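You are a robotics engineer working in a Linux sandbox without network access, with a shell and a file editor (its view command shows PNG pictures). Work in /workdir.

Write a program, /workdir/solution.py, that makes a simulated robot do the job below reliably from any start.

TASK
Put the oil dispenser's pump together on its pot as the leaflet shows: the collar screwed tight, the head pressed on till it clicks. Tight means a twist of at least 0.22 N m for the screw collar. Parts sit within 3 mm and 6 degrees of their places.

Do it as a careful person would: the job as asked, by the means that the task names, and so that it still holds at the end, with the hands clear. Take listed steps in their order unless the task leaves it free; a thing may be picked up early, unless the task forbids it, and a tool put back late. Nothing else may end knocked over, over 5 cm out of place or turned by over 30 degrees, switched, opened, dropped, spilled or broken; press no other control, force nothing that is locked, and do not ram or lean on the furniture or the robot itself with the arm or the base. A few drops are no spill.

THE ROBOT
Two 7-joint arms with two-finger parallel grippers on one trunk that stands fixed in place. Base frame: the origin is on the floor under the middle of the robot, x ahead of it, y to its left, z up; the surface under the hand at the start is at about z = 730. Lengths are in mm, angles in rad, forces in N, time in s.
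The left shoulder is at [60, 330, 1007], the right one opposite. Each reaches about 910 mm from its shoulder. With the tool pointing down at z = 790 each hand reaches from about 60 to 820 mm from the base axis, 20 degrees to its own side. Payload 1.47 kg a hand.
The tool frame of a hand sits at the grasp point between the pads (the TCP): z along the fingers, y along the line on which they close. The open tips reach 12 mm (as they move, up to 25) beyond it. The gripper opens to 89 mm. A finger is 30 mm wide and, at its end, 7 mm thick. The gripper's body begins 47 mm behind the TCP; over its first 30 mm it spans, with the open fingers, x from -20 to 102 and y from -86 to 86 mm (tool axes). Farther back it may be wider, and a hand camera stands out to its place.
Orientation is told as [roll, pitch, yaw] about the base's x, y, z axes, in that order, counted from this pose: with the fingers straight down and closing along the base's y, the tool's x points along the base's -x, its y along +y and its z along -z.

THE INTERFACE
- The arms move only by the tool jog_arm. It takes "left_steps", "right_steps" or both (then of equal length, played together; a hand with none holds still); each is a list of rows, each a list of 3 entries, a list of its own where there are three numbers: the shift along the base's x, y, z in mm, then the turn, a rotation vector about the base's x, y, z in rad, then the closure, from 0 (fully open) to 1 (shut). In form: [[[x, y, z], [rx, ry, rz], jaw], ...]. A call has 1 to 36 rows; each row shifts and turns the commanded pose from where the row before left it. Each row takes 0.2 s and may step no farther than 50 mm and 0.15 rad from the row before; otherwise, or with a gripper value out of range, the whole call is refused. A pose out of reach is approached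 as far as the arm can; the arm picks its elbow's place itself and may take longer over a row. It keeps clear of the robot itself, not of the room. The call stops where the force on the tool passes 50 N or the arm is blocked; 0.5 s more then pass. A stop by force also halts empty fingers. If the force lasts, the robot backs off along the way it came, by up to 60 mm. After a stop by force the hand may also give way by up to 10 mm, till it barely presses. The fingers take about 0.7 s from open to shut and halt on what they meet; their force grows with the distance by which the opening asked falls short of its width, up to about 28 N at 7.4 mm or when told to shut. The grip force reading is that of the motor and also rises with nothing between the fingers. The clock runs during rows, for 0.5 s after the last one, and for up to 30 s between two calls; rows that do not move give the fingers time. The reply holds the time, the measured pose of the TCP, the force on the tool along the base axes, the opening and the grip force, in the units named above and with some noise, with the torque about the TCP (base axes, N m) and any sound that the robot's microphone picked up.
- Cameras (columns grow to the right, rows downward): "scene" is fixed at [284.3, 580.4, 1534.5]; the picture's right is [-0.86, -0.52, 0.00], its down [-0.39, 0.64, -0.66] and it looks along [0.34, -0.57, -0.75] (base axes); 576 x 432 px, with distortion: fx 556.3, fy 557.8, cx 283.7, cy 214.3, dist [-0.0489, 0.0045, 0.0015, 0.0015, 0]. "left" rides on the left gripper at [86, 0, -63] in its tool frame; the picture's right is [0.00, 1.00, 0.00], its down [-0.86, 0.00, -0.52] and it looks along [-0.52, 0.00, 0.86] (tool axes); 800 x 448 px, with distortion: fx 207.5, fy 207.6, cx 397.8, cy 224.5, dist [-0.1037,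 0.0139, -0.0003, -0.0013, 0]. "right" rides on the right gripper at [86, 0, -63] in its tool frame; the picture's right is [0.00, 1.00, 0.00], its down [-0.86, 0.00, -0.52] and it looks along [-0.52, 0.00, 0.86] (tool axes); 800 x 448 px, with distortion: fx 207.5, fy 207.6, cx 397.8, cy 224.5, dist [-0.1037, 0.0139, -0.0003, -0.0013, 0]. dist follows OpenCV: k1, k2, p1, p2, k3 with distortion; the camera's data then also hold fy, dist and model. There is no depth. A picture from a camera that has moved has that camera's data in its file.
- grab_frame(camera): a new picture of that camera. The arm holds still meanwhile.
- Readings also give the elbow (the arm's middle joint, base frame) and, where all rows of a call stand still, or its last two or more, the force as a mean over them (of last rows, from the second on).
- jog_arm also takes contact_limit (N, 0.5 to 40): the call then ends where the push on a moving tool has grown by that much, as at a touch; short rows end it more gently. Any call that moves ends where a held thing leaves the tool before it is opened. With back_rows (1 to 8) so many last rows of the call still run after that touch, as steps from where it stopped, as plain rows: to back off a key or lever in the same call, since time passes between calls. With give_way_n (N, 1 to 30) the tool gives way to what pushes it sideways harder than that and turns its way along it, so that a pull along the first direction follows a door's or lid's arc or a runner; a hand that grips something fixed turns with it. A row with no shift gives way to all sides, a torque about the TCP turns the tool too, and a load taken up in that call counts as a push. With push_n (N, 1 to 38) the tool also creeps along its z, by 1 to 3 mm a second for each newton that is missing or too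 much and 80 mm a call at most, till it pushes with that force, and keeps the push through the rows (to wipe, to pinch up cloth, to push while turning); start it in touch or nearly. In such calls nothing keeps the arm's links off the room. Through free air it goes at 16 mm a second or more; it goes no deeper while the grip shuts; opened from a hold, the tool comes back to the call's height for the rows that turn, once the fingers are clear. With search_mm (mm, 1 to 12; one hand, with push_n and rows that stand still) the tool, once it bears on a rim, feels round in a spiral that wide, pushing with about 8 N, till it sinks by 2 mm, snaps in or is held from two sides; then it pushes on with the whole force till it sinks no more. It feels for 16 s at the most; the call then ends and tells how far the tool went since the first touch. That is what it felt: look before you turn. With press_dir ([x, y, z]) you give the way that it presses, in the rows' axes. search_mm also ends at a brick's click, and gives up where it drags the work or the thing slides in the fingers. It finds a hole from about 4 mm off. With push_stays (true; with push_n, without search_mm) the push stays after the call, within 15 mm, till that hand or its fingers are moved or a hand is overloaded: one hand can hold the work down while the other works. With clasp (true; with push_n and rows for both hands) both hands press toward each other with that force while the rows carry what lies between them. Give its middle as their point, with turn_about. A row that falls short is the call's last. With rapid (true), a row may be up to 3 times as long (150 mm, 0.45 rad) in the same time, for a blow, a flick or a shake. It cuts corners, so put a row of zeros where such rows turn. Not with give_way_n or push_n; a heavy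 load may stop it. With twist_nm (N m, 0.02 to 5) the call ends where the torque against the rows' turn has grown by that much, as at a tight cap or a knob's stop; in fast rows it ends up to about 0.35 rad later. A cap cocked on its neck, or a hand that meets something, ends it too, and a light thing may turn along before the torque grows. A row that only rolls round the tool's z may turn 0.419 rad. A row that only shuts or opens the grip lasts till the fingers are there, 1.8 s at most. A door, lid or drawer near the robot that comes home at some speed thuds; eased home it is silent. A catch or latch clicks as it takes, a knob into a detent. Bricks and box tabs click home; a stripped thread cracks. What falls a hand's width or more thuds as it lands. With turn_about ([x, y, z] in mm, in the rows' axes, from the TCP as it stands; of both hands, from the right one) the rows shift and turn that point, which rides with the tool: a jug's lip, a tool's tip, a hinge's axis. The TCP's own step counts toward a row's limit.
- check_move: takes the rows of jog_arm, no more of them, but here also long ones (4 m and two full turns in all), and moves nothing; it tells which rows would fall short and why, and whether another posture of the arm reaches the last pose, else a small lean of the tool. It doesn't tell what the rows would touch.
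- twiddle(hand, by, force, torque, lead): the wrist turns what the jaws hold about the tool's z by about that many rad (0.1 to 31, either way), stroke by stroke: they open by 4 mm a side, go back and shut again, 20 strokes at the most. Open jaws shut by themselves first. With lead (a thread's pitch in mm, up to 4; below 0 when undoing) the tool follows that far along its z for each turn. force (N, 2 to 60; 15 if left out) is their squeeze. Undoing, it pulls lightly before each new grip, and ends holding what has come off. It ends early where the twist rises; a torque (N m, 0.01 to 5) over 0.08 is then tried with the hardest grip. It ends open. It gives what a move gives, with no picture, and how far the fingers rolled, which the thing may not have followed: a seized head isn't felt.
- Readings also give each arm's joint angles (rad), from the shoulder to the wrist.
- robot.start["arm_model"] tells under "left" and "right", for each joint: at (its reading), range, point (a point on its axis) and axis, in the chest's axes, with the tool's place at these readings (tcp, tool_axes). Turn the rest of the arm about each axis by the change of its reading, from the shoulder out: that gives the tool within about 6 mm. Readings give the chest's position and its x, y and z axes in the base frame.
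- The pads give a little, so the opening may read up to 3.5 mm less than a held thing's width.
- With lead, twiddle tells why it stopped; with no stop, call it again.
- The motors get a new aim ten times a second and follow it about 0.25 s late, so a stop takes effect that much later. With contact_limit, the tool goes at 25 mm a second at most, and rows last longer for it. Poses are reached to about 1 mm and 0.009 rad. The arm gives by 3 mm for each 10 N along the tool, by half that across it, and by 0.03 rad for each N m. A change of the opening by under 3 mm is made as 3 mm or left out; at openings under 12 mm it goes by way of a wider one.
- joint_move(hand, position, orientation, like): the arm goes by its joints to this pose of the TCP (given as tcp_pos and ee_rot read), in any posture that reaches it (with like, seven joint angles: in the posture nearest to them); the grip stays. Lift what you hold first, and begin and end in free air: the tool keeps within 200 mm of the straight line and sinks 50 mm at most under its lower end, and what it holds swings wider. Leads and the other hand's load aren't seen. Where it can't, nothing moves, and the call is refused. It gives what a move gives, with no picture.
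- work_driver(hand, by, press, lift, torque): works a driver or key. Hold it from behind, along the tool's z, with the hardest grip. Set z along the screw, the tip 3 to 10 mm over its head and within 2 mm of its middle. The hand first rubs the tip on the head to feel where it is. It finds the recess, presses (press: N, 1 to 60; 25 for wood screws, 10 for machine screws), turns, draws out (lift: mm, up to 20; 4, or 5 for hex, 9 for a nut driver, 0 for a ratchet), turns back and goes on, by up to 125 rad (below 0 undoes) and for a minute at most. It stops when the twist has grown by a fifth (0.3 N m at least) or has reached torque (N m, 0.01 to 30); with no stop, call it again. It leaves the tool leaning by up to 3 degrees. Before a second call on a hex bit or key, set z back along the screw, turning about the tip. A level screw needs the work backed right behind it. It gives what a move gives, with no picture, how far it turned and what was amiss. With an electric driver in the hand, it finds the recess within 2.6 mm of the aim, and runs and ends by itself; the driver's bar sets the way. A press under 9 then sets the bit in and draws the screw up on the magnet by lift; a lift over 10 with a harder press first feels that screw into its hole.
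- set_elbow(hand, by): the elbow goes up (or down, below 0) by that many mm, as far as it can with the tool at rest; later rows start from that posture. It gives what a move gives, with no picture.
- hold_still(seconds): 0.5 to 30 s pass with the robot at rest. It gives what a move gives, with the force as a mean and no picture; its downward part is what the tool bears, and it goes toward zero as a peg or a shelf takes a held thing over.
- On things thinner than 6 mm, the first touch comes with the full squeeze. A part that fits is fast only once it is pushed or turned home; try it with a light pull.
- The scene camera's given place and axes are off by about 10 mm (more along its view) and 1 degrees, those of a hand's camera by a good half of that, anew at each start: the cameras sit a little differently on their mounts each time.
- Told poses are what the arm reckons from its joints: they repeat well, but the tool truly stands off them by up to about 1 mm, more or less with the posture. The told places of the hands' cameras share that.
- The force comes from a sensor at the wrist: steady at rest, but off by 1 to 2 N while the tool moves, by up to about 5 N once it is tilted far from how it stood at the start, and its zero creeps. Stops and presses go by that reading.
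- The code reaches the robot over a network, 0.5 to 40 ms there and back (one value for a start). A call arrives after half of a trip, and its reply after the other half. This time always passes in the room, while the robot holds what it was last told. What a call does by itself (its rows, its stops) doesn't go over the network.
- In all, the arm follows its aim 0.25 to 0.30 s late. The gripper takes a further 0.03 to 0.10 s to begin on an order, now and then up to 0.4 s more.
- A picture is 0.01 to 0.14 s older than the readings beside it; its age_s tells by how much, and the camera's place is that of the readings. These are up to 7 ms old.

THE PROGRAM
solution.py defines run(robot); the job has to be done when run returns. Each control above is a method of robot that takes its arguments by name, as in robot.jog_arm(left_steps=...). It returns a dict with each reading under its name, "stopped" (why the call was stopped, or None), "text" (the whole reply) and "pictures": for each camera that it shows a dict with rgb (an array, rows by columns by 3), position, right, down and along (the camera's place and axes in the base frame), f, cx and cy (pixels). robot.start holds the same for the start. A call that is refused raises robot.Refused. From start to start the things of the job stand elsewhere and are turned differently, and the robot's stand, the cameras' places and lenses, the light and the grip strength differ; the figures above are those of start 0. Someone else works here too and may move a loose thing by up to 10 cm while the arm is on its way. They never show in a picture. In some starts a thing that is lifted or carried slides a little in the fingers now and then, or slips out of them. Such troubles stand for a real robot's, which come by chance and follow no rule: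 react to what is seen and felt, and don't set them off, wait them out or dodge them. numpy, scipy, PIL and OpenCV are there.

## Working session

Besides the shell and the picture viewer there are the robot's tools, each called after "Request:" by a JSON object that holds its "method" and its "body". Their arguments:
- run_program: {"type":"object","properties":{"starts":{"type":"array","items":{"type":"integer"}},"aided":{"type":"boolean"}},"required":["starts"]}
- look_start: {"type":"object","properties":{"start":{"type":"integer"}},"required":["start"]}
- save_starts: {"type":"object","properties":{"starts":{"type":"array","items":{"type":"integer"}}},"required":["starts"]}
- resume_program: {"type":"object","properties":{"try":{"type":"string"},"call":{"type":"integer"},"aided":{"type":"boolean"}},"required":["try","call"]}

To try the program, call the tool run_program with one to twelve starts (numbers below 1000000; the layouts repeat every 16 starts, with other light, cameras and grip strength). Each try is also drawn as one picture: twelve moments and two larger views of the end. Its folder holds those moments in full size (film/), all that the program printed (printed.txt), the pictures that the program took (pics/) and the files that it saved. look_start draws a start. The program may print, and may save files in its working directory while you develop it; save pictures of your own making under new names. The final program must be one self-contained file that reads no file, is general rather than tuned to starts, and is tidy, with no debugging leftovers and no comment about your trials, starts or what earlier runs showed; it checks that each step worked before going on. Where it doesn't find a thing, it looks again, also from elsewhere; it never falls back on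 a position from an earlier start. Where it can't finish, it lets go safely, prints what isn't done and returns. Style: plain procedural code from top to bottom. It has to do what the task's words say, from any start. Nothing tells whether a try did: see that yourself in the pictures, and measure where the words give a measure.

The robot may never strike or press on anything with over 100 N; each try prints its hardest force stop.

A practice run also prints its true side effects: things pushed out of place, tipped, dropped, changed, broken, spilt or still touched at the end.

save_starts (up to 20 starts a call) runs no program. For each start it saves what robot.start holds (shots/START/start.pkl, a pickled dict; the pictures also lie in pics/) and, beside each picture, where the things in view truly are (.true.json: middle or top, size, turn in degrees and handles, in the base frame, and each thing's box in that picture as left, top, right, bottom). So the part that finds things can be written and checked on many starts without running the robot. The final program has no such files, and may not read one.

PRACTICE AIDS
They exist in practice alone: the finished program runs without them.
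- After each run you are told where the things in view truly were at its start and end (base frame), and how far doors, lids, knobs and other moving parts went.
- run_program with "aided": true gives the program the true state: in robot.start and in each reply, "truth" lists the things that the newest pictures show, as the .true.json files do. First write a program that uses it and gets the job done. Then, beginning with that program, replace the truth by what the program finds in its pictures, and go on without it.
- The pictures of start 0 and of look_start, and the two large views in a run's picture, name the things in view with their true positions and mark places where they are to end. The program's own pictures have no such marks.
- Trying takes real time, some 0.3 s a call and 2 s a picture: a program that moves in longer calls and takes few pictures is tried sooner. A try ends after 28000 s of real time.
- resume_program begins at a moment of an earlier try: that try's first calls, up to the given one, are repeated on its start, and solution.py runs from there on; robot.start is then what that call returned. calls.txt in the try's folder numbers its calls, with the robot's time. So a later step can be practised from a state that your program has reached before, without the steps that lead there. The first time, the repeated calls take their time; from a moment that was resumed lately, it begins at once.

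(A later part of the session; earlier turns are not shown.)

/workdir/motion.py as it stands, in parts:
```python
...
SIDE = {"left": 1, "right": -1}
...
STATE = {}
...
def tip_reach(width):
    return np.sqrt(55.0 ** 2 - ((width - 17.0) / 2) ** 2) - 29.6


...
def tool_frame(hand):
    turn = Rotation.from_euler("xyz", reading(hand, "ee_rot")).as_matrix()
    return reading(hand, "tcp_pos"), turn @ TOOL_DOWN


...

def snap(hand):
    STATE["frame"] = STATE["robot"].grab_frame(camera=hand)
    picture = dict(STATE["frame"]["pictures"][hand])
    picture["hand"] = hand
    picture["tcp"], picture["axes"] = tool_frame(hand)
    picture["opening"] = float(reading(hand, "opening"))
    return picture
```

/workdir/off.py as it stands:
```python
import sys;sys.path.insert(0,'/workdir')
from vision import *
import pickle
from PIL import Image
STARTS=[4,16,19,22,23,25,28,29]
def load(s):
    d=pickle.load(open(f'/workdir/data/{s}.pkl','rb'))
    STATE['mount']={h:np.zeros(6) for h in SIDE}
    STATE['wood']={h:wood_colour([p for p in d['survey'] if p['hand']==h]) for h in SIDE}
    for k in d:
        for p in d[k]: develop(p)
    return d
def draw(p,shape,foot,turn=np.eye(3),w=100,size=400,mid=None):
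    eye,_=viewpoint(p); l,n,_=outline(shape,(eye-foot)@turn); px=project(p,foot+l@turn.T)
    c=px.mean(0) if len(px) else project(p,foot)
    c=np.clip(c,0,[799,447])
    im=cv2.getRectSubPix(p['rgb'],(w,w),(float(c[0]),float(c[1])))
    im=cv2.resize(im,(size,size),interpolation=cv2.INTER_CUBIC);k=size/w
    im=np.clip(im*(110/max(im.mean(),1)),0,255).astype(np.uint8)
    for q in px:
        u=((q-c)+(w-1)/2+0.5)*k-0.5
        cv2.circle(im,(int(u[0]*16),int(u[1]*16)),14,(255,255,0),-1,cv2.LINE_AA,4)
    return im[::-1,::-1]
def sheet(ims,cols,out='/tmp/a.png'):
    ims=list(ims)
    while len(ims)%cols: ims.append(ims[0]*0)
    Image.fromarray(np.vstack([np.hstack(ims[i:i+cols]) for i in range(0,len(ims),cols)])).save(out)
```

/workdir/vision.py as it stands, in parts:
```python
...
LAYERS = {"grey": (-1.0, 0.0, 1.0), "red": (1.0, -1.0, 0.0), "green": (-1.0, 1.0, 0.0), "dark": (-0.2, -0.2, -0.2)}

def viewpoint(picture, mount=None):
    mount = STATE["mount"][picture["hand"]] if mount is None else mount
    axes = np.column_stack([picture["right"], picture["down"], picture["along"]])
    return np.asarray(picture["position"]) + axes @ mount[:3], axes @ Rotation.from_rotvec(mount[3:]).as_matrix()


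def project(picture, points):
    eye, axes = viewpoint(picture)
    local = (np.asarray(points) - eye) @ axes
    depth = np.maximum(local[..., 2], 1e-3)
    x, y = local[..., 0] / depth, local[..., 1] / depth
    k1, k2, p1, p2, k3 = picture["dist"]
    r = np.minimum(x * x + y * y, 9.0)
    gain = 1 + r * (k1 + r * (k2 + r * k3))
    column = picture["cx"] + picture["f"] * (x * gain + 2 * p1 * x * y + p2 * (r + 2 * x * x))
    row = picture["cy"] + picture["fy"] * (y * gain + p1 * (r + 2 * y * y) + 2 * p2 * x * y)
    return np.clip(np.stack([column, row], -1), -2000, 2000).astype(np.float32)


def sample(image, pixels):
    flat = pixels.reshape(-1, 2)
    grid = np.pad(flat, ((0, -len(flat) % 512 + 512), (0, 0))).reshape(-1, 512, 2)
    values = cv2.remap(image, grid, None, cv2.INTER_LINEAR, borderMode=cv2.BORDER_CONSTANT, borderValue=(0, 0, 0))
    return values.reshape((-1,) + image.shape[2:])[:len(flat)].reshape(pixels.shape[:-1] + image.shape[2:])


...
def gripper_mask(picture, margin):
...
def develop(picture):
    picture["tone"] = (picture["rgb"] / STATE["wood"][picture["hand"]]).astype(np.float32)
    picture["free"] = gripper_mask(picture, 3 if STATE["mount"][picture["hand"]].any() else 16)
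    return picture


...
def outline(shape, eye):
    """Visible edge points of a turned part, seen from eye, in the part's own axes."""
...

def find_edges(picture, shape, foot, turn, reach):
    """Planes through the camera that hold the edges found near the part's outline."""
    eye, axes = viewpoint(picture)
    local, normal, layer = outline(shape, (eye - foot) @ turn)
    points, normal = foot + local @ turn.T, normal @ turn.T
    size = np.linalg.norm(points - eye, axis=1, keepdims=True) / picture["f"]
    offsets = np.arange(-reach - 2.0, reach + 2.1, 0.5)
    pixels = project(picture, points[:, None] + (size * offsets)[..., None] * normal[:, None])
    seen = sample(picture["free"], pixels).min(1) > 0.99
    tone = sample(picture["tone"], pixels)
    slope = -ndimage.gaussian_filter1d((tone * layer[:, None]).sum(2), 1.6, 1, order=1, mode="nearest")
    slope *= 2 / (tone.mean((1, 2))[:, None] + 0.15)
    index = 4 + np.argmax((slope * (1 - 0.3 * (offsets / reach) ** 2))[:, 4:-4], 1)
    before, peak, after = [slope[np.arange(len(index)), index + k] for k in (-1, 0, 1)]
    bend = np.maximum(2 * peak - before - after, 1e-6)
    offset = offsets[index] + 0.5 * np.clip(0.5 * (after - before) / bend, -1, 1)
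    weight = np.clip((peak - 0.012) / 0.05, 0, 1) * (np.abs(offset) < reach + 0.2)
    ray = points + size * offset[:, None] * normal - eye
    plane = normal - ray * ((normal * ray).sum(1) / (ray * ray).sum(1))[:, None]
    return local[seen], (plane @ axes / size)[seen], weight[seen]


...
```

View /tmp/a.png

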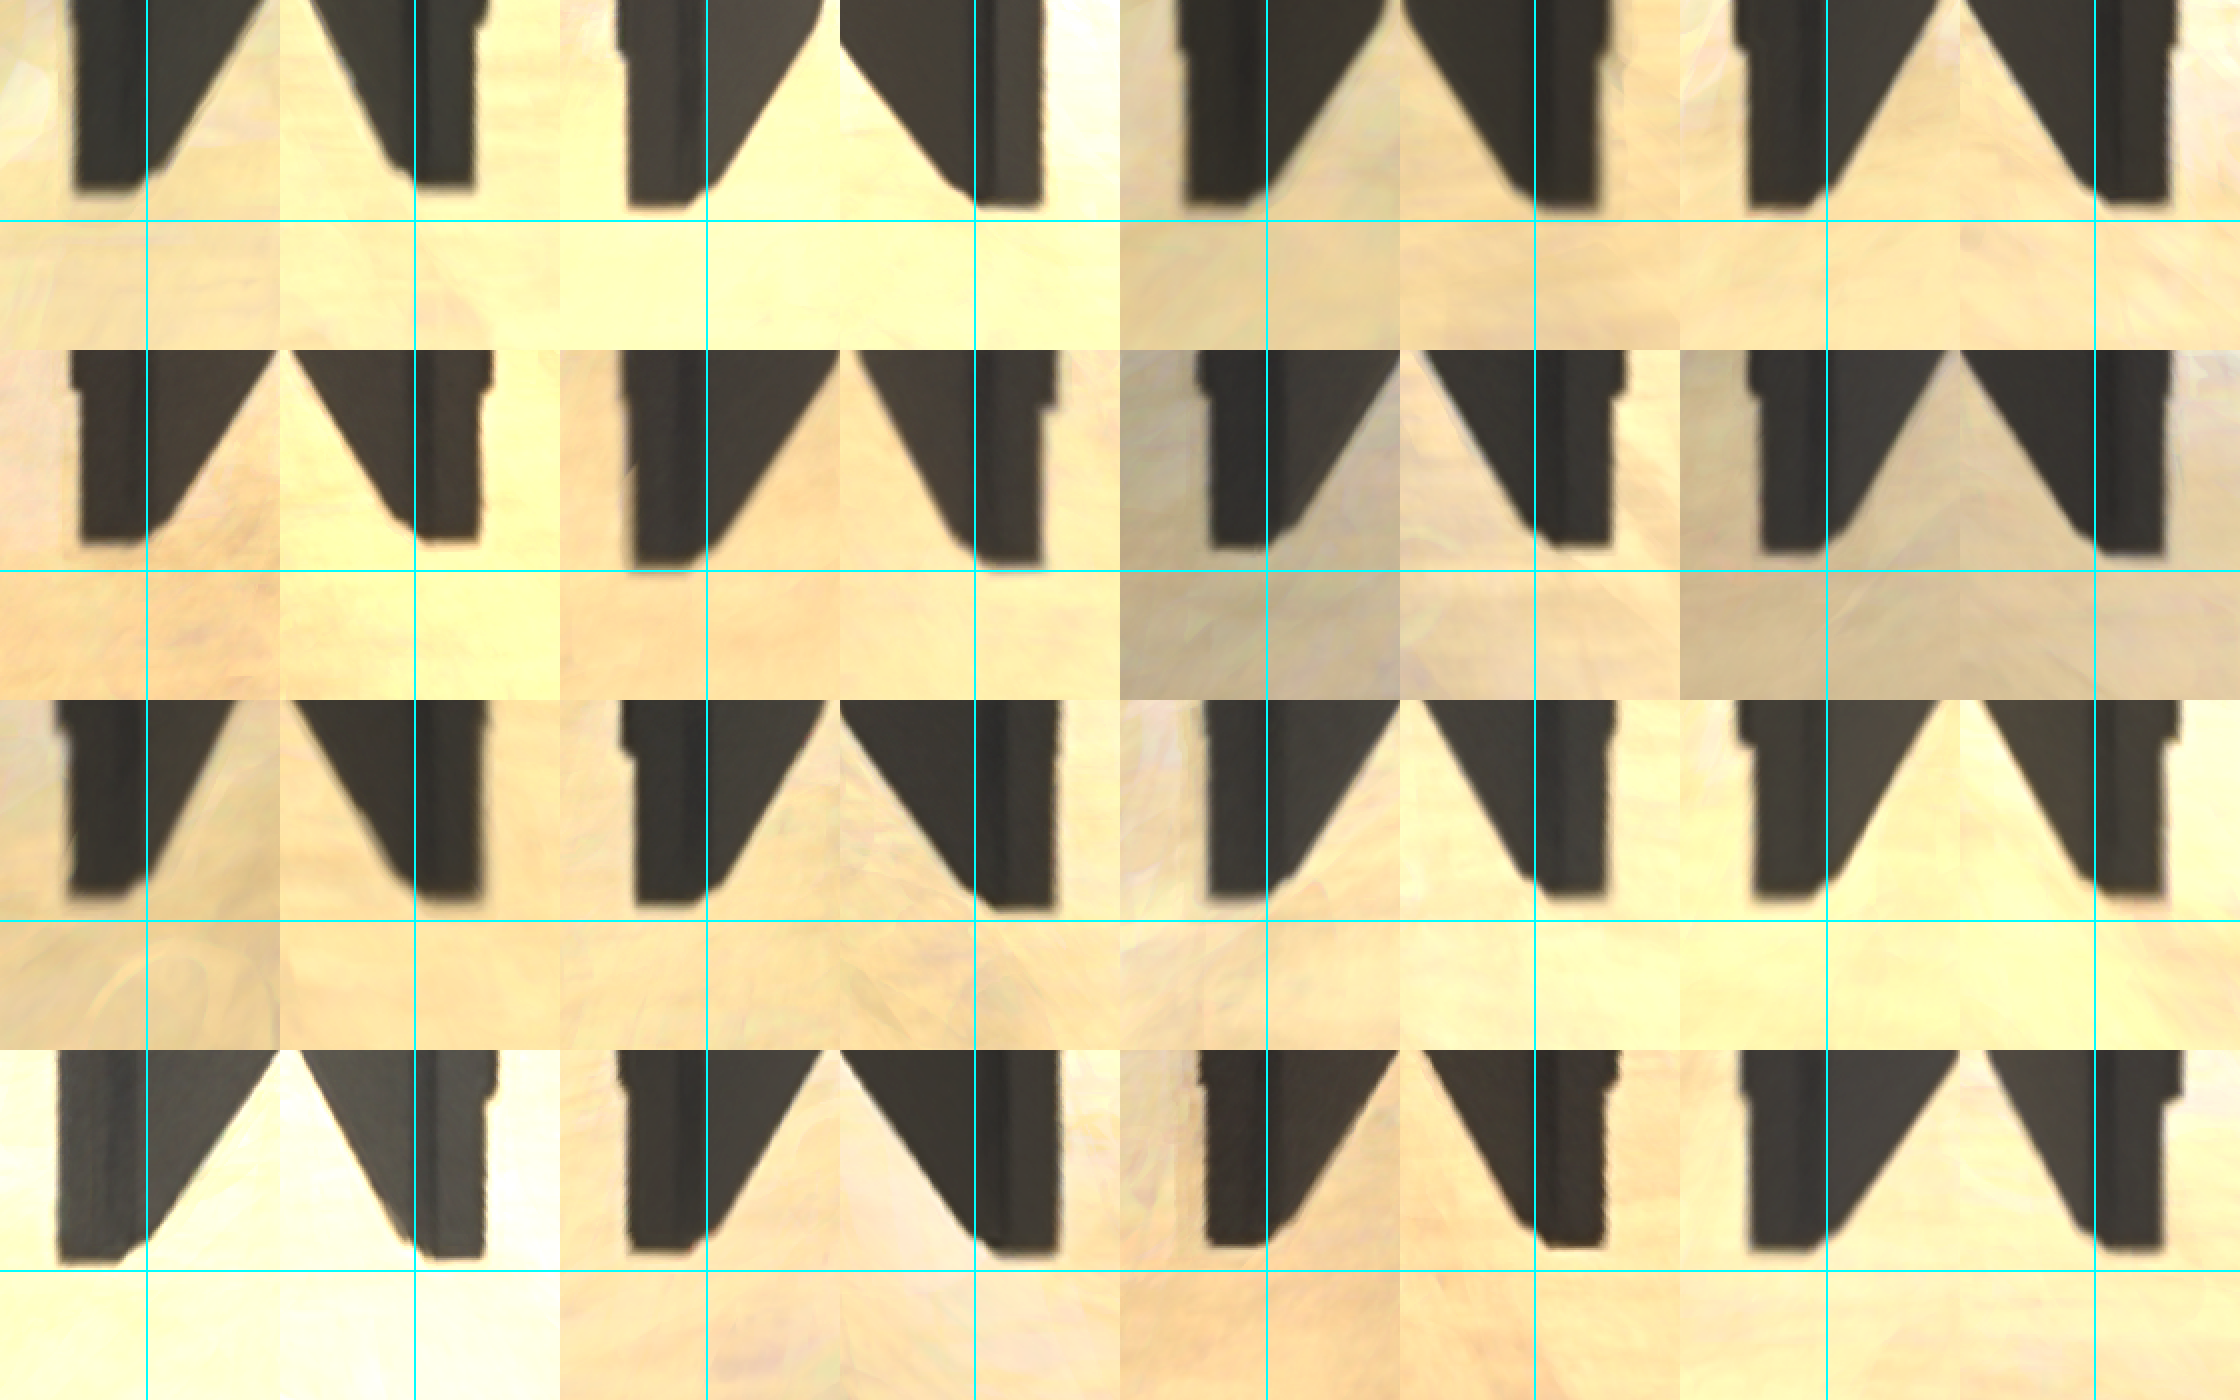

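```bash
cd /workdir && cat > /tmp/c5.py <<'E'
from off import *
M=pickle.load(open('/workdir/data/mounts.pk','rb'))
d=load(16);h='right';STATE['mount'][h]=M[16,h]
ps=[p for k in d for p in d[k] if p['hand']==h]
im=np.percentile([p['rgb'] for p in ps],70,axis=0)
im=np.clip(im*2,0,255).astype(np.uint8);p=ps[0]
k=3;big=cv2.resize(im,None,fx=k,fy=k,interpolation=cv2.INTER_CUBIC)
half=p['opening']/2;tip=tip_reach(p['opening']);print(half,tip)
def line(a,b,c):
    for q in project(p,p['tcp']+np.linspace(a,b,12)@p['axes'].T):
        cv2.circle(big,(int((q[0]+.5)*k*16),int((q[1]+.5)*k*16)),16,c,-1,cv2.LINE_AA,4)
for s in(-1,1):
    line([15,s*(half+7),tip-2],[15,s*(half+7),tip-30],(255,0,0))
    line([15,s*half,tip-1.5],[-15,s*half,tip-1.5],(0,255,0))
    line([-15,s*half,tip-2],[-15,s*half,tip-32],(0,255,255))
    line([15,s*half,tip-1.5],[15,s*(half+7),tip-1.5],(255,255,0))
m=gripper_mask(p,3);cs,_=cv2.findContours((m<.5).astype(np.uint8).repeat(k,0).repeat(k,1),cv2.RETR_LIST,cv2.CHAIN_APPROX_NONE)
cv2.drawContours(big,cs,-1,(255,0,255),1)
Image.fromarray(big[::-1,::-1][:700,200:2200]).save('/tmp/a.png')
E
python3 /tmp/c5.py
```

```text
44.4 12.06761332257944
```

View /tmp/a.png

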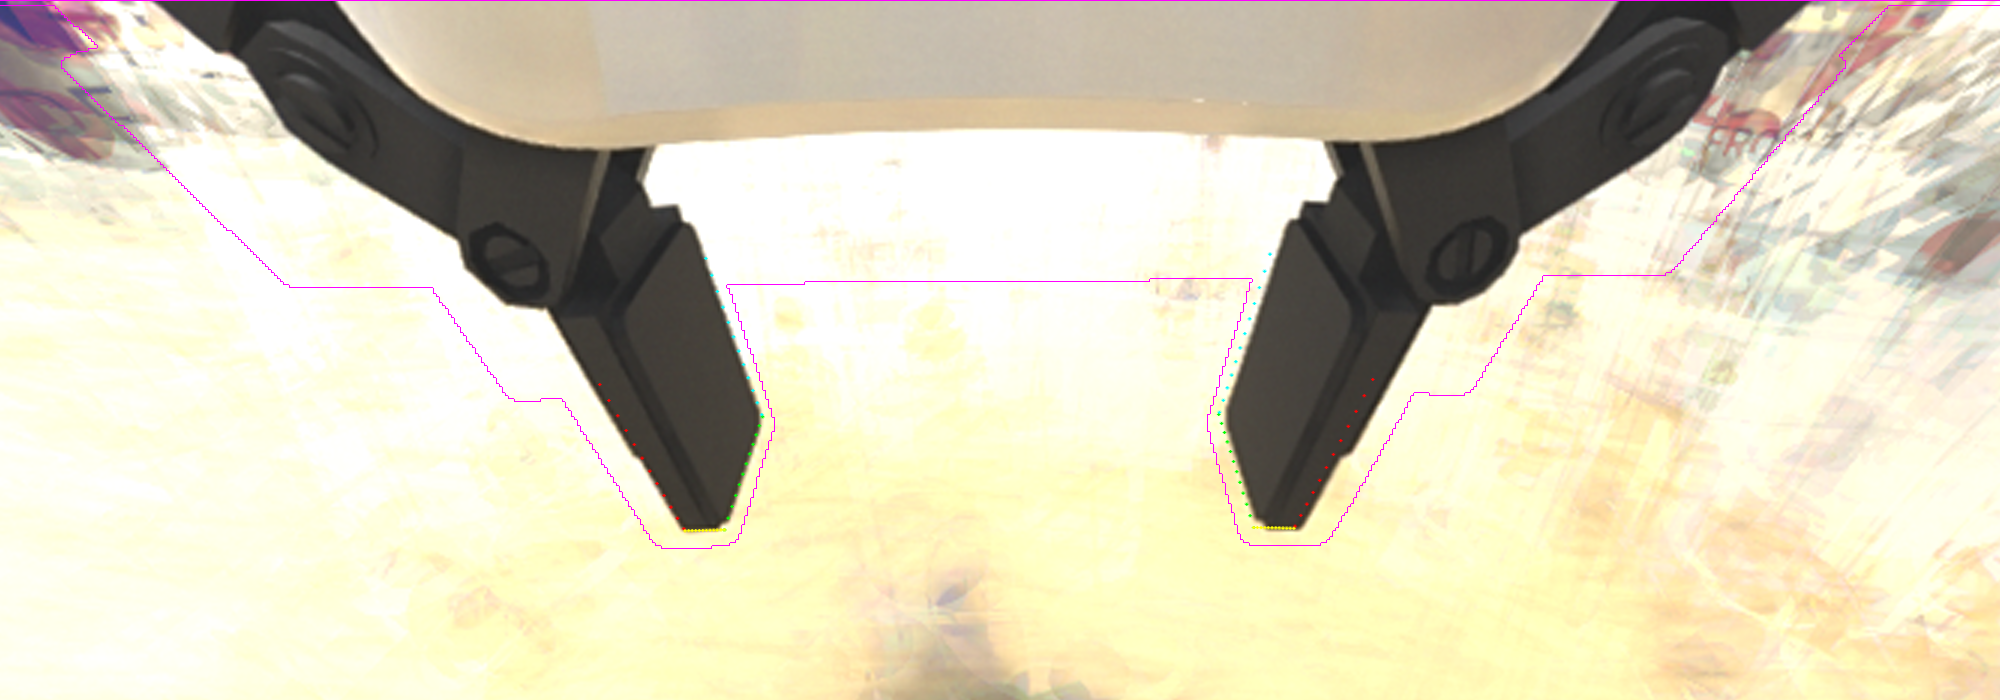

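```bash
cd /workdir && python3 - <<'E'
import re
s=open('vision.py').read()
a=s.index('def find_edges')
s=s[:a]+'''def find_edges(picture, points, normal, layer, reach, masked=True):
    """For each point, the plane through the camera that holds the nearby edge, and its weight."""
    eye, axes = viewpoint(picture)
    size = np.linalg.norm(points - eye, axis=1, keepdims=True) / picture["f"]
    offsets = np.arange(-reach - 2.0, reach + 2.1, 0.5)
    pixels = project(picture, points[:, None] + (size * offsets)[..., None] * normal[:, None])
    tone = sample(picture["tone"], pixels)
    slope = -ndimage.gaussian_filter1d((tone * layer[:, None]).sum(2), 1.6, 1, order=1, mode="nearest")
    slope *= 2 / (tone.mean((1, 2))[:, None] + 0.15)
    index = 4 + np.argmax((slope * (1 - 0.3 * (offsets / reach) ** 2))[:, 4:-4], 1)
    before, peak, after = [slope[np.arange(len(index)), index + k] for k in (-1, 0, 1)]
    bend = np.maximum(2 * peak - before - after, 1e-6)
    offset = offsets[index] + 0.5 * np.clip(0.5 * (after - before) / bend, -1, 1)
    weight = np.clip((peak - 0.012) / 0.05, 0, 1) * (np.abs(offset) < reach + 0.2)
    ray = points + size * offset[:, None] * normal - eye
    plane = normal - ray * ((normal * ray).sum(1) / (ray * ray).sum(1))[:, None]
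    seen = sample(picture["free"], pixels).min(1) > 0.99 if masked else np.ones(len(points), bool)
    return (plane @ axes / size)[seen], weight[seen], seen


def part_edges(picture, shape, foot, turn, reach):
    local, normal, layer = outline(shape, (viewpoint(picture)[0] - foot) @ turn)
    plane, weight, seen = find_edges(picture, foot + local @ turn.T, normal @ turn.T, layer, reach)
    return picture, local[seen], plane, weight


FG = [7.3, -1.8, 0.3, -1.8, 0.3]


def finger_edges(picture, reach):
    half, tip = picture["opening"] / 2, tip_reach(picture["opening"])
    lines = np.array([[(15, FG[0], -4), (15, FG[0], -13), (0, 1, 0)], [(15, 3, FG[1]), (15, 6, FG[1]), (0, 0, 1)],
                      [(11, FG[2], FG[3]), (-11, FG[2], FG[3]), (0, -1, 0)], [(-15, FG[4], -6), (-15, FG[4], -30), (0, -1, 0)]], float)
    lines[:, :2] += (0, half, tip)
    first, last, outward = np.vstack([lines, lines * (1, -1, 1)]).repeat(5, 0).transpose(1, 0, 2) @ picture["axes"].T
    points = picture["tcp"] + first + np.tile(np.linspace(0, 1, 5), 8)[:, None] * (last - first)
    normal = np.cross(last - first, points - viewpoint(picture)[0])
    normal *= np.sign((normal * outward).sum(1, keepdims=True)) / np.linalg.norm(normal, axis=1, keepdims=True)
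    plane, weight, _ = find_edges(picture, points, normal, np.tile(LAYERS["dark"], (len(points), 1)), reach, False)
    return picture, points, plane, weight


def fit_outline(shape, pictures, foot, turn=np.eye(3), freedom=(20, 20, 0, 0, 0), reaches=(6, 4, 2.5, 2), hand=None):
    """Fit place and tilt of a part to its edges; with hand, that hand's camera mount as well."""
    spread = np.array(list(freedom) + ([6, 6, 6, 0.01, 0.01, 0.01] if hand else []), float)
    guess = np.zeros(len(spread))
    start = np.asarray(foot, float)

    def unpack(values):
        values = values * spread
        return start + values[:3], Rotation.from_rotvec([*values[3:5], 0]).as_matrix() @ turn, values[5:] if hand else None

    def misfit(values):
        place, axes, mount = unpack(values)
        gaps = []
        for number, (picture, points, plane, _) in enumerate(edges):
            eye, camera = viewpoint(picture, mount)
            points = place + points @ axes.T if number < len(pictures) else points
            gaps.append((((points - eye) @ camera) * plane).sum(1))
        return np.concatenate(gaps)

    for reach in reaches:
        edges = [part_edges(picture, shape, *unpack(guess)[:2], reach) for picture in pictures]
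        if hand and reach < 6:
            edges += [finger_edges(picture, reach) for picture in pictures]
        weight = np.concatenate([edge[3] for edge in edges])
        for _ in range(4):
            gap = misfit(guess)
            slopes = np.column_stack([(misfit(guess + 1e-3 * step) - gap) * 1e3 for step in np.eye(len(guess))])
            trust = weight / (1 + (gap / (0.25 * reach)) ** 2)
            guess = guess - np.linalg.solve(slopes.T * trust @ slopes + np.eye(len(guess)), slopes.T * trust @ gap + guess)
        if hand:
            STATE["mount"][hand] = unpack(guess)[2]
    gap = misfit(guess)
    support = (weight * np.exp(-(gap / 1.2) ** 2)).sum() / (len(gap) + 10)
    STATE["last"] = (gap, weight, edges)
    return unpack(guess)[0], unpack(guess)[1], support
'''
open('vision.py','w').write(s)
E
cat > /tmp/c6.py <<'E'
from off import *
import vision
np.set_printoptions(precision=2,suppress=True,linewidth=200)
M=pickle.load(open('/workdir/data/mounts.pk','rb'))
D=[]
for s in STARTS:
    d=load(s)
    for h in SIDE:
        STATE['mount'][h]=M[s,h]
        D.append([s,h,[develop(p) for p in d['calib'] if p['hand']==h]])
# finger line residuals with the pot-only mounts
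R=[]
for s,h,ps in D:
    STATE['mount'][h]=M[s,h];r=[]
    for p in ps:
        _,pts,pl,w=finger_edges(p,4);eye,cam=viewpoint(p)
        g=(((pts-eye)@cam)*pl).sum(1)*np.linalg.norm(pts-eye,axis=1)/p['f']
        r.append(np.where(w>.5,g,np.nan).reshape(8,5))
    r=np.nanmedian(np.array(r).transpose(1,0,2).reshape(8,-1),1);R.append(r);print(s,h,r)
R=np.array(R);print(R.mean(0),R.std(0))
E
python3 /tmp/c6.py
```

```text
4 left [ 0.35  0.22 -0.57 -0.41 -0.82 -0.1  -0.24  0.41]
4 right [-0.1  -0.15 -1.02 -0.23 -0.11 -0.56 -0.37  0.01]
16 left [ 0.34 -0.29 -0.56 -0.15 -0.36 -0.44 -0.84  0.16]
16 right [ 0.24  0.2  -0.79 -0.55 -0.45 -0.18 -0.19  0.11]
19 left [ 0.44 -0.15 -0.42 -0.55 -0.64 -0.22 -0.33  0.36]
19 right [ 0.02 -0.98 -1.12 -0.54 -0.16 -1.1  -1.12  0.06]
22 left [-0.27  0.24 -0.48 -0.07  0.75  0.26 -0.3  -0.64]
22 right [-0.74 -0.64 -0.43  0.82  0.12 -0.38 -0.84 -0.3 ]
23 left [ 0.2   0.04 -0.1  -0.03 -0.02  0.34 -0.56 -0.19]
23 right [-0.31 -0.35 -0.53  0.23  0.03  0.02 -0.71 -0.35]
25 left [-0.17  0.09 -0.67  0.32  0.36 -0.03 -0.8  -0.24]
25 right [ 0.01  0.06 -0.5  -0.35 -0.   -0.06 -0.38 -0.04]
28 left [-0.1  -0.36 -0.25 -0.47 -0.52 -0.47 -0.64 -0.05]
28 right [-0.36 -0.1  -0.37 -0.02 -0.58  0.27 -0.21  0.11]
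29 left [-0.03 -0.13 -0.1  -0.05 -0.11  0.22 -0.2   0.01]
29 right [-0.09  0.   -0.11  0.07 -0.49 -0.15 -0.47  0.21]
[-0.04 -0.14 -0.5  -0.12 -0.19 -0.16 -0.51 -0.02] [0.3  0.32 0.29 0.36 0.39 0.36 0.27 0.26]
```

```bash
cd /workdir && sed -i 's/^FG = .*/FG = [7.4, -1.6, 0.0, -1.4, 0.2]/' vision.py && python3 /tmp/c6.py | tail -1 && cat > /tmp/c7.py <<'E'
from off import *
np.set_printoptions(precision=2,suppress=True,linewidth=200)
POT={"solids":[(20,90,108)],"edges":[("ring",66.1,86.3,"grey"),("ring",15.2,108,"dark")]}
M={};rng=np.random.default_rng(0);Z=[]
for s in STARTS:
    d=load(s)
    for h in SIDE:
        ps=[p for p in d['calib'] if p['hand']==h]
        c=np.array(ps[0]['T']['dispenser pot']['centre']);c[2]=730
        out=[]
        for k in range(4):
            STATE['mount'][h]=np.zeros(6)
            f,t,sup=fit_outline(POT,ps,c+rng.normal(0,[8,8,4])*(k>0),freedom=(20,20,5,.005,.005),reaches=(24,16,12,8,5,3,2,2),hand=h)
            out.append(STATE['mount'][h])
            if k==0:
                M[s,h]=m=STATE['mount'][h];g,w,_=STATE['last'];Z.append(f[2]-730)
                print(s,h,f-c+t[:,2]*100-[0,0,100],t[:2,2]*1000,round(sup,3),m[:3],np.degrees(m[3:]),'rms',np.sqrt((w*g*g).sum()/w.sum()).round(2),end=' ')
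        print('spread',np.ptp(out,axis=0)[:3].max().round(2))
print(np.mean(Z),np.std(Z))
pickle.dump(M,open('/workdir/data/mounts.pk','wb'))
E
python3 /tmp/c7.py
```

```text
[ 0.04 -0.01 -0.04 -0.03 -0.11 -0.03 -0.05  0.07] [0.3  0.31 0.28 0.36 0.39 0.36 0.27 0.27]
4 left [ 1.18 -0.01 -0.31] [ 2.15 -4.03] 0.804 [ 5.58  7.01 -6.85] [ 0.54 -0.42  0.35] rms 0.56 spread 0.02
4 right [ 0.14 -0.1   0.33] [ 1.82 -2.  ] 0.801 [-4.74  0.45 11.95] [-0.13 -0.67 -0.6 ] rms 0.58 spread 0.02
16 left [-0.68 -1.28  0.3 ] [ 1.02 -1.46] 0.779 [ 0.77 -2.08  3.67] [ 0.34 -0.18  0.01] rms 0.66 spread 0.01
16 right [-1.34  0.26 -0.08] [ 3.63 -3.12] 0.819 [-1.82  0.5  -1.89] [ 0.27 -0.17  0.05] rms 0.57 spread 0.01
19 left [ 0.47 -0.37  0.01] [ 2.77 -7.64] 0.777 [ 2.03 -3.47  0.87] [0.12 0.42 0.02] rms 0.66 spread 0.01
19 right [ 0.52 -0.12  1.29] [ 1.03 -7.12] 0.831 [ 4.88 -0.2  -1.65] [-0.12  0.72  0.22] rms 0.52 spread 0.01
22 left [ 0.17  0.81 -0.49] [ 2.58 -2.42] 0.82 [ 1.73 -3.03 -0.67] [-0.66 -0.35 -0.43] rms 0.59 spread 0.02
22 right [ 0.63 -0.27  0.56] [ 0.7 -5.3] 0.822 [-3.46  0.62 -0.25] [0.   0.01 0.58] rms 0.56 spread 0.03
23 left [-0.03 -0.68 -0.44] [-0.59 -5.91] 0.786 [-4.18  6.88 -8.01] [-0.38 -0.12  0.09] rms 0.61 spread 0.02
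23 right [-0.56 -0.07  0.08] [ 0.41 -6.77] 0.84 [-4.68 -1.57  5.03] [-0.57  0.35 -0.34] rms 0.5 spread 0.0
25 left [ 1.14  1.17 -0.19] [ 0.22 -6.46] 0.794 [2.34 5.11 1.03] [0.11 0.77 0.08] rms 0.61 spread 0.1
25 right [ 0.62 -0.55 -0.12] [ 1.25 -9.11] 0.847 [  0.15  -5.47 -11.73] [ 0.08 -0.19 -0.13] rms 0.47 spread 0.01
28 left [-1.1  -0.45  0.46] [-0.56 -8.78] 0.788 [5.99 4.28 1.92] [-0.02  0.05 -0.53] rms 0.64 spread 0.7
28 right [-2.66  0.62 -0.37] [ 5.53 -8.56] 0.823 [-4.16  4.19  5.47] [ 0.18 -0.22 -0.03] rms 0.58 spread 3.84
29 left [ 1.08  0.51 -0.69] [ 3.46 -4.2 ] 0.782 [ 2.33  0.92 -1.82] [ 0.06  0.21 -0.15] rms 0.68 spread 0.03
29 right [-0.08 -1.09 -0.19] [ 4.33 -2.08] 0.816 [ 6.13 -5.24 -3.59] [-0.14  0.65 -0.36] rms 0.51 spread 0.01
0.011333198529463573 0.47658974219459954
```

```bash
cd /workdir && cat > /tmp/c8.py <<'E'
from off import *
np.set_printoptions(precision=2,suppress=True,linewidth=200)
M=pickle.load(open('/workdir/data/mounts.pk','rb'))
R=[]
for s in STARTS:
    d=load(s)
    for h in SIDE:
        STATE['mount'][h]=M[s,h];r=[]
        for p in [develop(p) for p in d['calib'] if p['hand']==h]:
            _,pts,pl,w=finger_edges(p,2);eye,cam=viewpoint(p)
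            r.append(np.where(w>.5,(((pts-eye)@cam)*pl).sum(1),np.nan).reshape(8,5))
        R.append(r)
R=np.array(R)
print(np.nanmean(R,(0,1)));print(np.nanstd(np.nanmean(R,1),0));print(np.nanmean(np.nanstd(R,1),0)); print(np.nanmean(R,(1,2,3)))
E
python3 /tmp/c8.py 2>/dev/null
```

```text
[[ 0.01 -0.09 -0.02 -0.02 -0.08]
 [-0.   -0.05 -0.06 -0.08 -0.06]
 [-0.03 -0.08 -0.06 -0.09  0.03]
 [ 0.04  0.08  0.05  0.06  0.02]
 [ 0.01 -0.01 -0.    0.01  0.02]
 [-0.02 -0.01 -0.03 -0.05  0.03]
 [-0.15 -0.16 -0.09 -0.11 -0.06]
 [-0.06 -0.01 -0.   -0.04 -0.06]]
[[0.25 0.27 0.26 0.26 0.27]
 [0.21 0.19 0.2  0.2  0.21]
 [0.25 0.31 0.3  0.28 0.3 ]
 [0.23 0.25 0.27 0.2  0.24]
 [0.28 0.27 0.3  0.31 0.3 ]
 [0.29 0.32 0.34 0.32 0.31]
 [0.28 0.3  0.27 0.25 0.24]
 [0.28 0.26 0.32 0.22 0.29]]
[[1.06 1.06 1.05 1.04 1.09]
 [0.84 0.8  0.83 0.79 0.81]
 [0.95 0.93 0.88 0.88 0.87]
 [0.89 0.91 0.97 0.93 0.98]
 [1.1  1.12 1.11 1.12 1.13]
 [0.82 0.82 0.82 0.83 0.87]
 [0.89 0.89 0.84 0.83 0.8 ]
 [1.   0.98 0.97 1.02 0.98]]
[ 0.   -0.06  0.05 -0.05  0.14 -0.03 -0.06 -0.03  0.02 -0.01 -0.27 -0.05  0.05  0.05 -0.23 -0.04]
```

```bash
cd /workdir && cat > /tmp/c9.py <<'E'
from off import *
np.set_printoptions(precision=3,suppress=True,linewidth=200)
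for s in STARTS[:4]:
    d=pickle.load(open(f'/workdir/data/{s}.pkl','rb'))
    for h in SIDE:
        A=[]
        for p in [q for k in d for q in d[k] if q['hand']==h]:
            ax=p['axes'].T@np.column_stack([p['right'],p['down'],p['along']])
            A.append(np.r_[p['axes'].T@(np.array(p['position'])-p['tcp']),ax[:,2],ax[0,0]])
        A=np.array(A);print(s,h,A.mean(0),A.std(0))
print(A[:10]); print(p['position'],p['right'],p['tcp'])
for s in range(3):
    r=pickle.load(open(f'/workdir/shots/{s}/start.pkl','rb'));STATE['reply']=r
    for h in SIDE:
        p=r['pictures'][h];t,a=tool_frame(h);print(a.T@(np.array(p['position'])-t),a.T@np.array(p['along']))
E
python3 /tmp/c9.py 2>/dev/null
```

```text
4 left [ 85.73   -0.568 -62.7    -0.517   0.001   0.856   0.001] [0.724 0.766 0.185 0.001 0.    0.    0.001]
4 right [ 86.316  -0.543 -62.484  -0.517   0.001   0.856   0.002] [0.331 0.523 0.169 0.001 0.001 0.    0.001]
16 left [ 86.411  -0.593 -62.726  -0.517  -0.001   0.856  -0.001] [0.53  0.739 0.133 0.001 0.001 0.    0.001]
16 right [ 86.521  -0.016 -62.521  -0.517  -0.001   0.856  -0.001] [0.502 0.361 0.106 0.001 0.001 0.    0.   ]
19 left [ 85.515  -0.228 -62.844  -0.517  -0.      0.856  -0.001] [0.686 0.491 0.157 0.001 0.001 0.    0.001]
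19 right [ 86.094  -0.319 -62.608  -0.517  -0.001   0.856  -0.001] [0.314 0.479 0.204 0.001 0.001 0.    0.001]
22 left [ 85.891   0.504 -62.796  -0.518   0.      0.856   0.   ] [0.54  0.69  0.155 0.001 0.001 0.001 0.001]
22 right [ 85.723   0.11  -62.561  -0.518   0.      0.856   0.001] [0.48  0.344 0.185 0.001 0.001 0.001 0.001]
[[ 85.396   0.147 -62.571  -0.518   0.001   0.855   0.   ]
 [ 85.392   0.151 -62.485  -0.519   0.001   0.855   0.   ]
 [ 85.448   0.189 -62.501  -0.519  -0.      0.855   0.   ]
 [ 85.726  -0.104 -62.429  -0.519  -0.      0.855   0.001]
 [ 85.491   0.358 -62.427  -0.518  -0.001   0.855  -0.001]
 [ 85.286   0.468 -62.446  -0.517  -0.001   0.856   0.   ]
 [ 85.733  -0.205 -62.229  -0.518   0.      0.855   0.001]
 [ 85.168  -0.124 -62.698  -0.517  -0.001   0.856   0.   ]
 [ 85.806   0.874 -62.531  -0.517   0.      0.856   0.001]
 [ 85.92    0.625 -62.743  -0.518   0.002   0.855   0.002]]
[604.  -93.1 934.9] [-0.07   0.998 -0.002] [689.2 -86.9 872.5]
[ 85.399   0.771 -62.7  ] [-0.518  0.001  0.855]
[ 85.5  -0.4 -62.3] [-0.517  0.001  0.856]
[ 86.002  -0.728 -62.8  ] [-0.515 -0.001  0.857]
[ 86.575  -0.8   -62.573] [-0.515 -0.     0.857]
[ 86.974   0.274 -62.975] [-0.518  0.001  0.856]
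[ 86.299   0.473 -62.6  ] [-0.519  0.     0.855]
```

```bash
cd /workdir && cat > /tmp/c9.py <<'E'
from off import *
np.set_printoptions(precision=2,suppress=True,linewidth=200)
for s in STARTS:
    d=pickle.load(open(f'/workdir/data/{s}.pkl','rb'))
    for h in SIDE:
        A=[]
        for p in [q for k in d for q in d[k] if q['hand']==h]:
            A.append(np.r_[np.array(p['position'])-p['tcp']-p['axes']@[86,0,-62.6],p['tcp'],np.arctan2(-p['axes'][0,1],p['axes'][1,1])])
        A=np.array(A);print(s,h,A.mean(0)[:3],A.std(0)[:3])
        if s==4 and h=='left': print(A)
E
python3 /tmp/c9.py 2>/dev/null; cat start0/pics/000_left.json | head -40
```

```text
4 left [ 0.79 -0.9   0.1 ] [0.19 0.19 0.18]
[[  0.62  -0.79   0.06 400.2  300.3  945.     0.16]
 [  0.85  -0.79   0.   529.9  299.5  945.3    0.18]
 [  1.08  -1.02   0.11 659.5  299.7  944.5    0.2 ]
 [  0.47  -1.24  -0.17 661.2  100.5  945.4    0.  ]
 [  0.73  -1.05   0.27 529.5   99.7  945.     0.  ]
 [  1.    -0.65   0.4  400.1  100.4  944.9    0.  ]
 [  0.66  -0.8   -0.03 431.2   40.9  959.6   -0.27]
 [  0.64  -0.55   0.23 381.   -65.3  900.1   -0.49]
 [  0.74  -1.03   0.03 416.9  -29.1  900.6    0.91]
 [  0.86  -1.09   0.34 417.    26.9  980.1    1.  ]
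 [  0.92  -0.77   0.   352.8  -36.4  980.2    2.2 ]
 [  1.2   -1.01   0.17 417.4  -29.2  899.9    2.31]
 [  0.94  -1.01   0.4  416.9  -29.   899.5   -2.47]
 [  0.88  -1.03  -0.17 360.6  -30.1  980.6   -2.56]
 [  0.79  -0.92  -0.2  628.7  110.5  910.2   -0.07]
 [  0.46  -1.02   0.2  654.3  196.   911.3    0.07]
 [  0.68  -0.53   0.2  621.3   18.4  880.8   -0.2 ]
 [  0.7   -0.92  -0.04 658.9  101.8  881.9   -0.07]]
4 right [-0.36 -0.76 -0.12] [0.19 0.2  0.17]
16 left [-0.46 -1.04  0.13] [0.18 0.15 0.13]
16 right [-0.76 -0.13 -0.08] [0.17 0.17 0.11]
19 left [ 0.94 -0.25  0.24] [0.17 0.19 0.16]
19 right [-0.04 -0.6   0.01] [0.22 0.17 0.2 ]
22 left [0.25 0.94 0.2 ] [0.18 0.24 0.15]
22 right [ 0.6   0.07 -0.04] [0.2  0.18 0.19]
23 left [-0.49 -0.79  0.27] [0.26 0.17 0.12]
23 right [-0.6   0.07  0.14] [0.21 0.17 0.12]
25 left [0.69 0.49 0.14] [0.16 0.19 0.16]
25 right [ 0.38 -0.3   0.07] [0.2  0.21 0.17]
28 left [-1.   -0.93  0.09] [0.17 0.22 0.14]
28 right [-0.77  0.18 -0.1 ] [0.17 0.16 0.12]
29 left [1.11 0.26 0.15] [0.18 0.18 0.14]
29 right [ 0.36 -0.52 -0.1 ] [0.2  0.16 0.16]
{"position": [335.9, 193.2, 1072.8], "right": [-0.0019, 1.0, 0.0014], "down": [0.8552, 0.0009, 0.5182], "along": [0.5182, 0.0023, -0.8552], "f": 207.5, "cx": 397.8, "cy": 224.5, "fy": 207.6, "dist": [-0.1037, 0.0139, -0.0003, -0.0013, 0], "model": "radial", "age_s": 0.075}
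```

```bash
cd /workdir
python3 - <<'E'
s=open('motion.py').read()
a=s.index('def snap')
s=s[:a].rstrip()+'\n'
open('motion.py','w').write(s)
s=open('vision.py').read()
a=s.index('def viewpoint');b=s.index('def project')
s=s[:a]+'''CAMERA_PLACE = np.array([86.0, 0.0, -62.6])
CAMERA_AXES = np.array([[0.0, -0.8557, -0.5175], [1.0, 0.0, 0.0], [0.0, -0.5175, 0.8557]])


def register(picture, hand, tcp, opening):
    """Give a picture the tool's frame at its moment, on the same footing as the tool's readings."""
    axes = np.column_stack([picture["right"], picture["down"], picture["along"]]) @ CAMERA_AXES.T
    told = picture["position"] - axes @ CAMERA_PLACE
    STATE["gaps"][hand].append(told - tcp)
    return dict(picture, hand=hand, axes=axes, tcp=told - np.mean(STATE["gaps"][hand], 0), opening=float(opening))


def viewpoint(picture, mount=None):
    mount = STATE["mount"][picture["hand"]] if mount is None else mount
    axes = picture["axes"] @ CAMERA_AXES @ Rotation.from_rotvec(mount[3:]).as_matrix()
    return picture["tcp"] + picture["axes"] @ (CAMERA_PLACE + mount[:3]), axes


'''+s[b:]
open('vision.py','w').write(s)
s=open('off.py').read()
s=s.replace("""    STATE['wood']=""","""    STATE['gaps']={h:[] for h in SIDE}
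    for k in d: d[k]=[register(p,p['hand'],p['tcp'],p['opening']) for p in d[k]]
    STATE['wood']=""")
open('off.py','w').write(s)
E
sed -i 's/reaches=(24,16,12,8,5,3,2,2)/reaches=(24,16,12,8,8,5,3,3,2,2)/' /tmp/c7.py; python3 /tmp/c7.py;python3 /tmp/c8.py 2>/dev/null
```

```text
4 left [ 0.47  0.83 -0.55] [ 2.57 -4.04] 0.908 [-2.32  4.75 -9.41] [ 0.52 -0.2   0.34] rms 0.3 spread 0.0
4 right [0.53 0.5  0.23] [ 1.87 -2.06] 0.884 [-6.33 -4.83 10.29] [-0.18 -0.65 -0.56] rms 0.37 spread 0.0
16 left [-0.24 -0.27  0.16] [ 1.35 -1.64] 0.881 [0.45 0.68 4.37] [ 0.18 -0.16  0.09] rms 0.36 spread 0.0
16 right [-0.57  0.42 -0.24] [ 3.16 -3.31] 0.885 [ 0.69 -2.1  -1.69] [ 0.24 -0.11  0.09] rms 0.39 spread 0.0
19 left [-0.38  0.01 -0.27] [ 3.06 -7.34] 0.873 [2.98 1.12 2.56] [0.02 0.65 0.09] rms 0.38 spread 0.01
19 right [0.6  0.62 1.38] [ 0.99 -7.35] 0.897 [ 1.18  4.77 -1.31] [-0.16  0.73  0.24] rms 0.35 spread 0.0
22 left [-0.06 -0.1  -0.16] [ 2.73 -2.6 ] 0.916 [3.36 1.42 0.47] [-0.76 -0.26 -0.44] rms 0.27 spread 0.0
22 right [-0.03 -0.41  0.64] [ 1.01 -5.33] 0.906 [-0.41 -3.32 -0.54] [ 0.01 -0.03  0.58] rms 0.29 spread 0.0
23 left [ 0.46 -0.1  -0.58] [-1.01 -6.73] 0.871 [ -1.29  -3.66 -10.46] [-0.49 -0.25  0.16] rms 0.4 spread 0.0
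23 right [ 0.08 -0.29  0.03] [ 0.48 -6.85] 0.88 [-1.02 -4.67  5.12] [-0.63  0.34 -0.29] rms 0.41 spread 0.0
25 left [0.57 0.79 0.45] [ 0.86 -6.49] 0.889 [-4.18  1.9  -2.45] [-0.08  0.86  0.12] rms 0.36 spread 0.0
25 right [ 0.37 -0.1  -0.17] [ 1.23 -9.4 ] 0.896 [10.98 -0.05 -7.15] [ 0.03 -0.16 -0.11] rms 0.35 spread 0.0
28 left [-0.01  0.54 -0.2 ] [-0.17 -8.44] 0.906 [-4.44  5.59  0.04] [-0.07  0.16 -0.53] rms 0.33 spread 0.0
28 right [-1.83  0.37 -0.86] [ 5.58 -8.59] 0.901 [-6.2  -4.16  3.25] [ 0.12 -0.23  0.  ] rms 0.34 spread 4.77
29 left [0.09 0.37 0.21] [ 3.63 -4.04] 0.892 [ 0.45  1.85 -2.97] [-0.01  0.33 -0.09] rms 0.38 spread 0.0
29 right [-0.31 -0.43 -0.11] [ 4.25 -2.42] 0.88 [ 6.38  5.94 -0.26] [-0.14  0.68 -0.31] rms 0.33 spread 0.0
-0.0005256611464972138 0.5166765423126093
[[ 0.02 -0.03 -0.04 -0.04 -0.05]
 [ 0.1   0.05  0.03  0.02 -0.  ]
 [-0.07 -0.09 -0.05 -0.06 -0.01]
 [-0.04 -0.01 -0.   -0.01 -0.04]
 [-0.01  0.03  0.04  0.06  0.04]
 [ 0.07  0.03  0.    0.02  0.01]
 [-0.11 -0.1  -0.07 -0.04 -0.01]
 [ 0.01 -0.03 -0.01 -0.06 -0.08]]
[[0.08 0.1  0.14 0.15 0.15]
 [0.12 0.11 0.1  0.06 0.09]
 [0.07 0.08 0.09 0.11 0.11]
 [0.13 0.1  0.09 0.08 0.12]
 [0.19 0.13 0.12 0.11 0.11]
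 [0.08 0.09 0.09 0.06 0.07]
 [0.09 0.08 0.08 0.09 0.09]
 [0.11 0.09 0.11 0.11 0.1 ]]
[[0.1  0.07 0.1  0.09 0.11]
 [0.1  0.11 0.14 0.15 0.21]
 [0.09 0.12 0.08 0.12 0.12]
 [0.08 0.08 0.08 0.09 0.12]
 [0.14 0.1  0.08 0.06 0.08]
 [0.17 0.16 0.13 0.16 0.12]
 [0.07 0.09 0.12 0.1  0.09]
 [0.09 0.15 0.1  0.15 0.13]]
[-0.03  0.    0.08 -0.02 -0.04  0.03 -0.    0.    0.02 -0.02 -0.02 -0.   -0.07 -0.1  -0.03 -0.01]
```

```bash
cd /workdir && sed -i 's/        if hand and reach < 6:/        if hand:/' vision.py && cat > /tmp/c7.py <<'E'
from off import *
np.set_printoptions(precision=2,suppress=True,linewidth=200)
POT={"solids":[(20,90,108)],"edges":[("ring",66.1,86.3,"grey"),("ring",15.2,108,"dark")]}
M={};rng=np.random.default_rng(0);Z=[]
for s in STARTS:
    d=load(s)
    for h in SIDE:
        ps=[p for p in d['calib'] if p['hand']==h]
        c=np.array(ps[0]['T']['dispenser pot']['centre']);c[2]=730
        out=[]
        for k in range(8):
            STATE['mount'][h]=np.zeros(6)
            f,t,sup=fit_outline(POT,ps,c+rng.normal(0,[10,10,4])*(k>0),freedom=(20,20,5,.005,.005),reaches=(30,24,16,12,8,5,3,2,2),hand=h)
            out.append(STATE['mount'][h])
            if k==0:
                M[s,h]=m=STATE['mount'][h];g,w,_=STATE['last'];Z.append(f[2]-730)
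                print(s,h,f-c+t[:,2]*100-[0,0,100],round(sup,3),end=' ')
        print('spread',np.ptp(out,axis=0)[:3].max().round(2))
print(np.mean(Z),np.std(Z))
pickle.dump(M,open('/workdir/data/mounts.pk','wb'))
E
python3 /tmp/c7.py
```

```text
4 left [ 0.47  0.83 -0.55] 0.908 spread 0.0
4 right [0.53 0.5  0.24] 0.883 spread 0.0
16 left [-0.24 -0.27  0.16] 0.881 spread 0.0
16 right [-0.57  0.42 -0.24] 0.886 spread 0.0
19 left [-0.38  0.01 -0.27] 0.873 spread 0.01
19 right [0.6  0.62 1.38] 0.896 spread 0.0
22 left [-0.06 -0.1  -0.16] 0.916 spread 0.0
22 right [-0.03 -0.41  0.64] 0.906 spread 0.0
23 left [ 0.46 -0.1  -0.58] 0.871 spread 0.0
23 right [ 0.08 -0.29  0.02] 0.88 spread 0.0
25 left [0.57 0.79 0.45] 0.889 spread 0.0
25 right [ 0.37 -0.1  -0.17] 0.896 spread 0.01
28 left [-0.01  0.54 -0.2 ] 0.906 spread 0.0
28 right [-1.83  0.37 -0.86] 0.901 spread 0.0
29 left [0.09 0.37 0.21] 0.892 spread 0.0
29 right [-0.31 -0.43 -0.11] 0.88 spread 0.0
-0.00037993389303636604 0.5163021034296486
```

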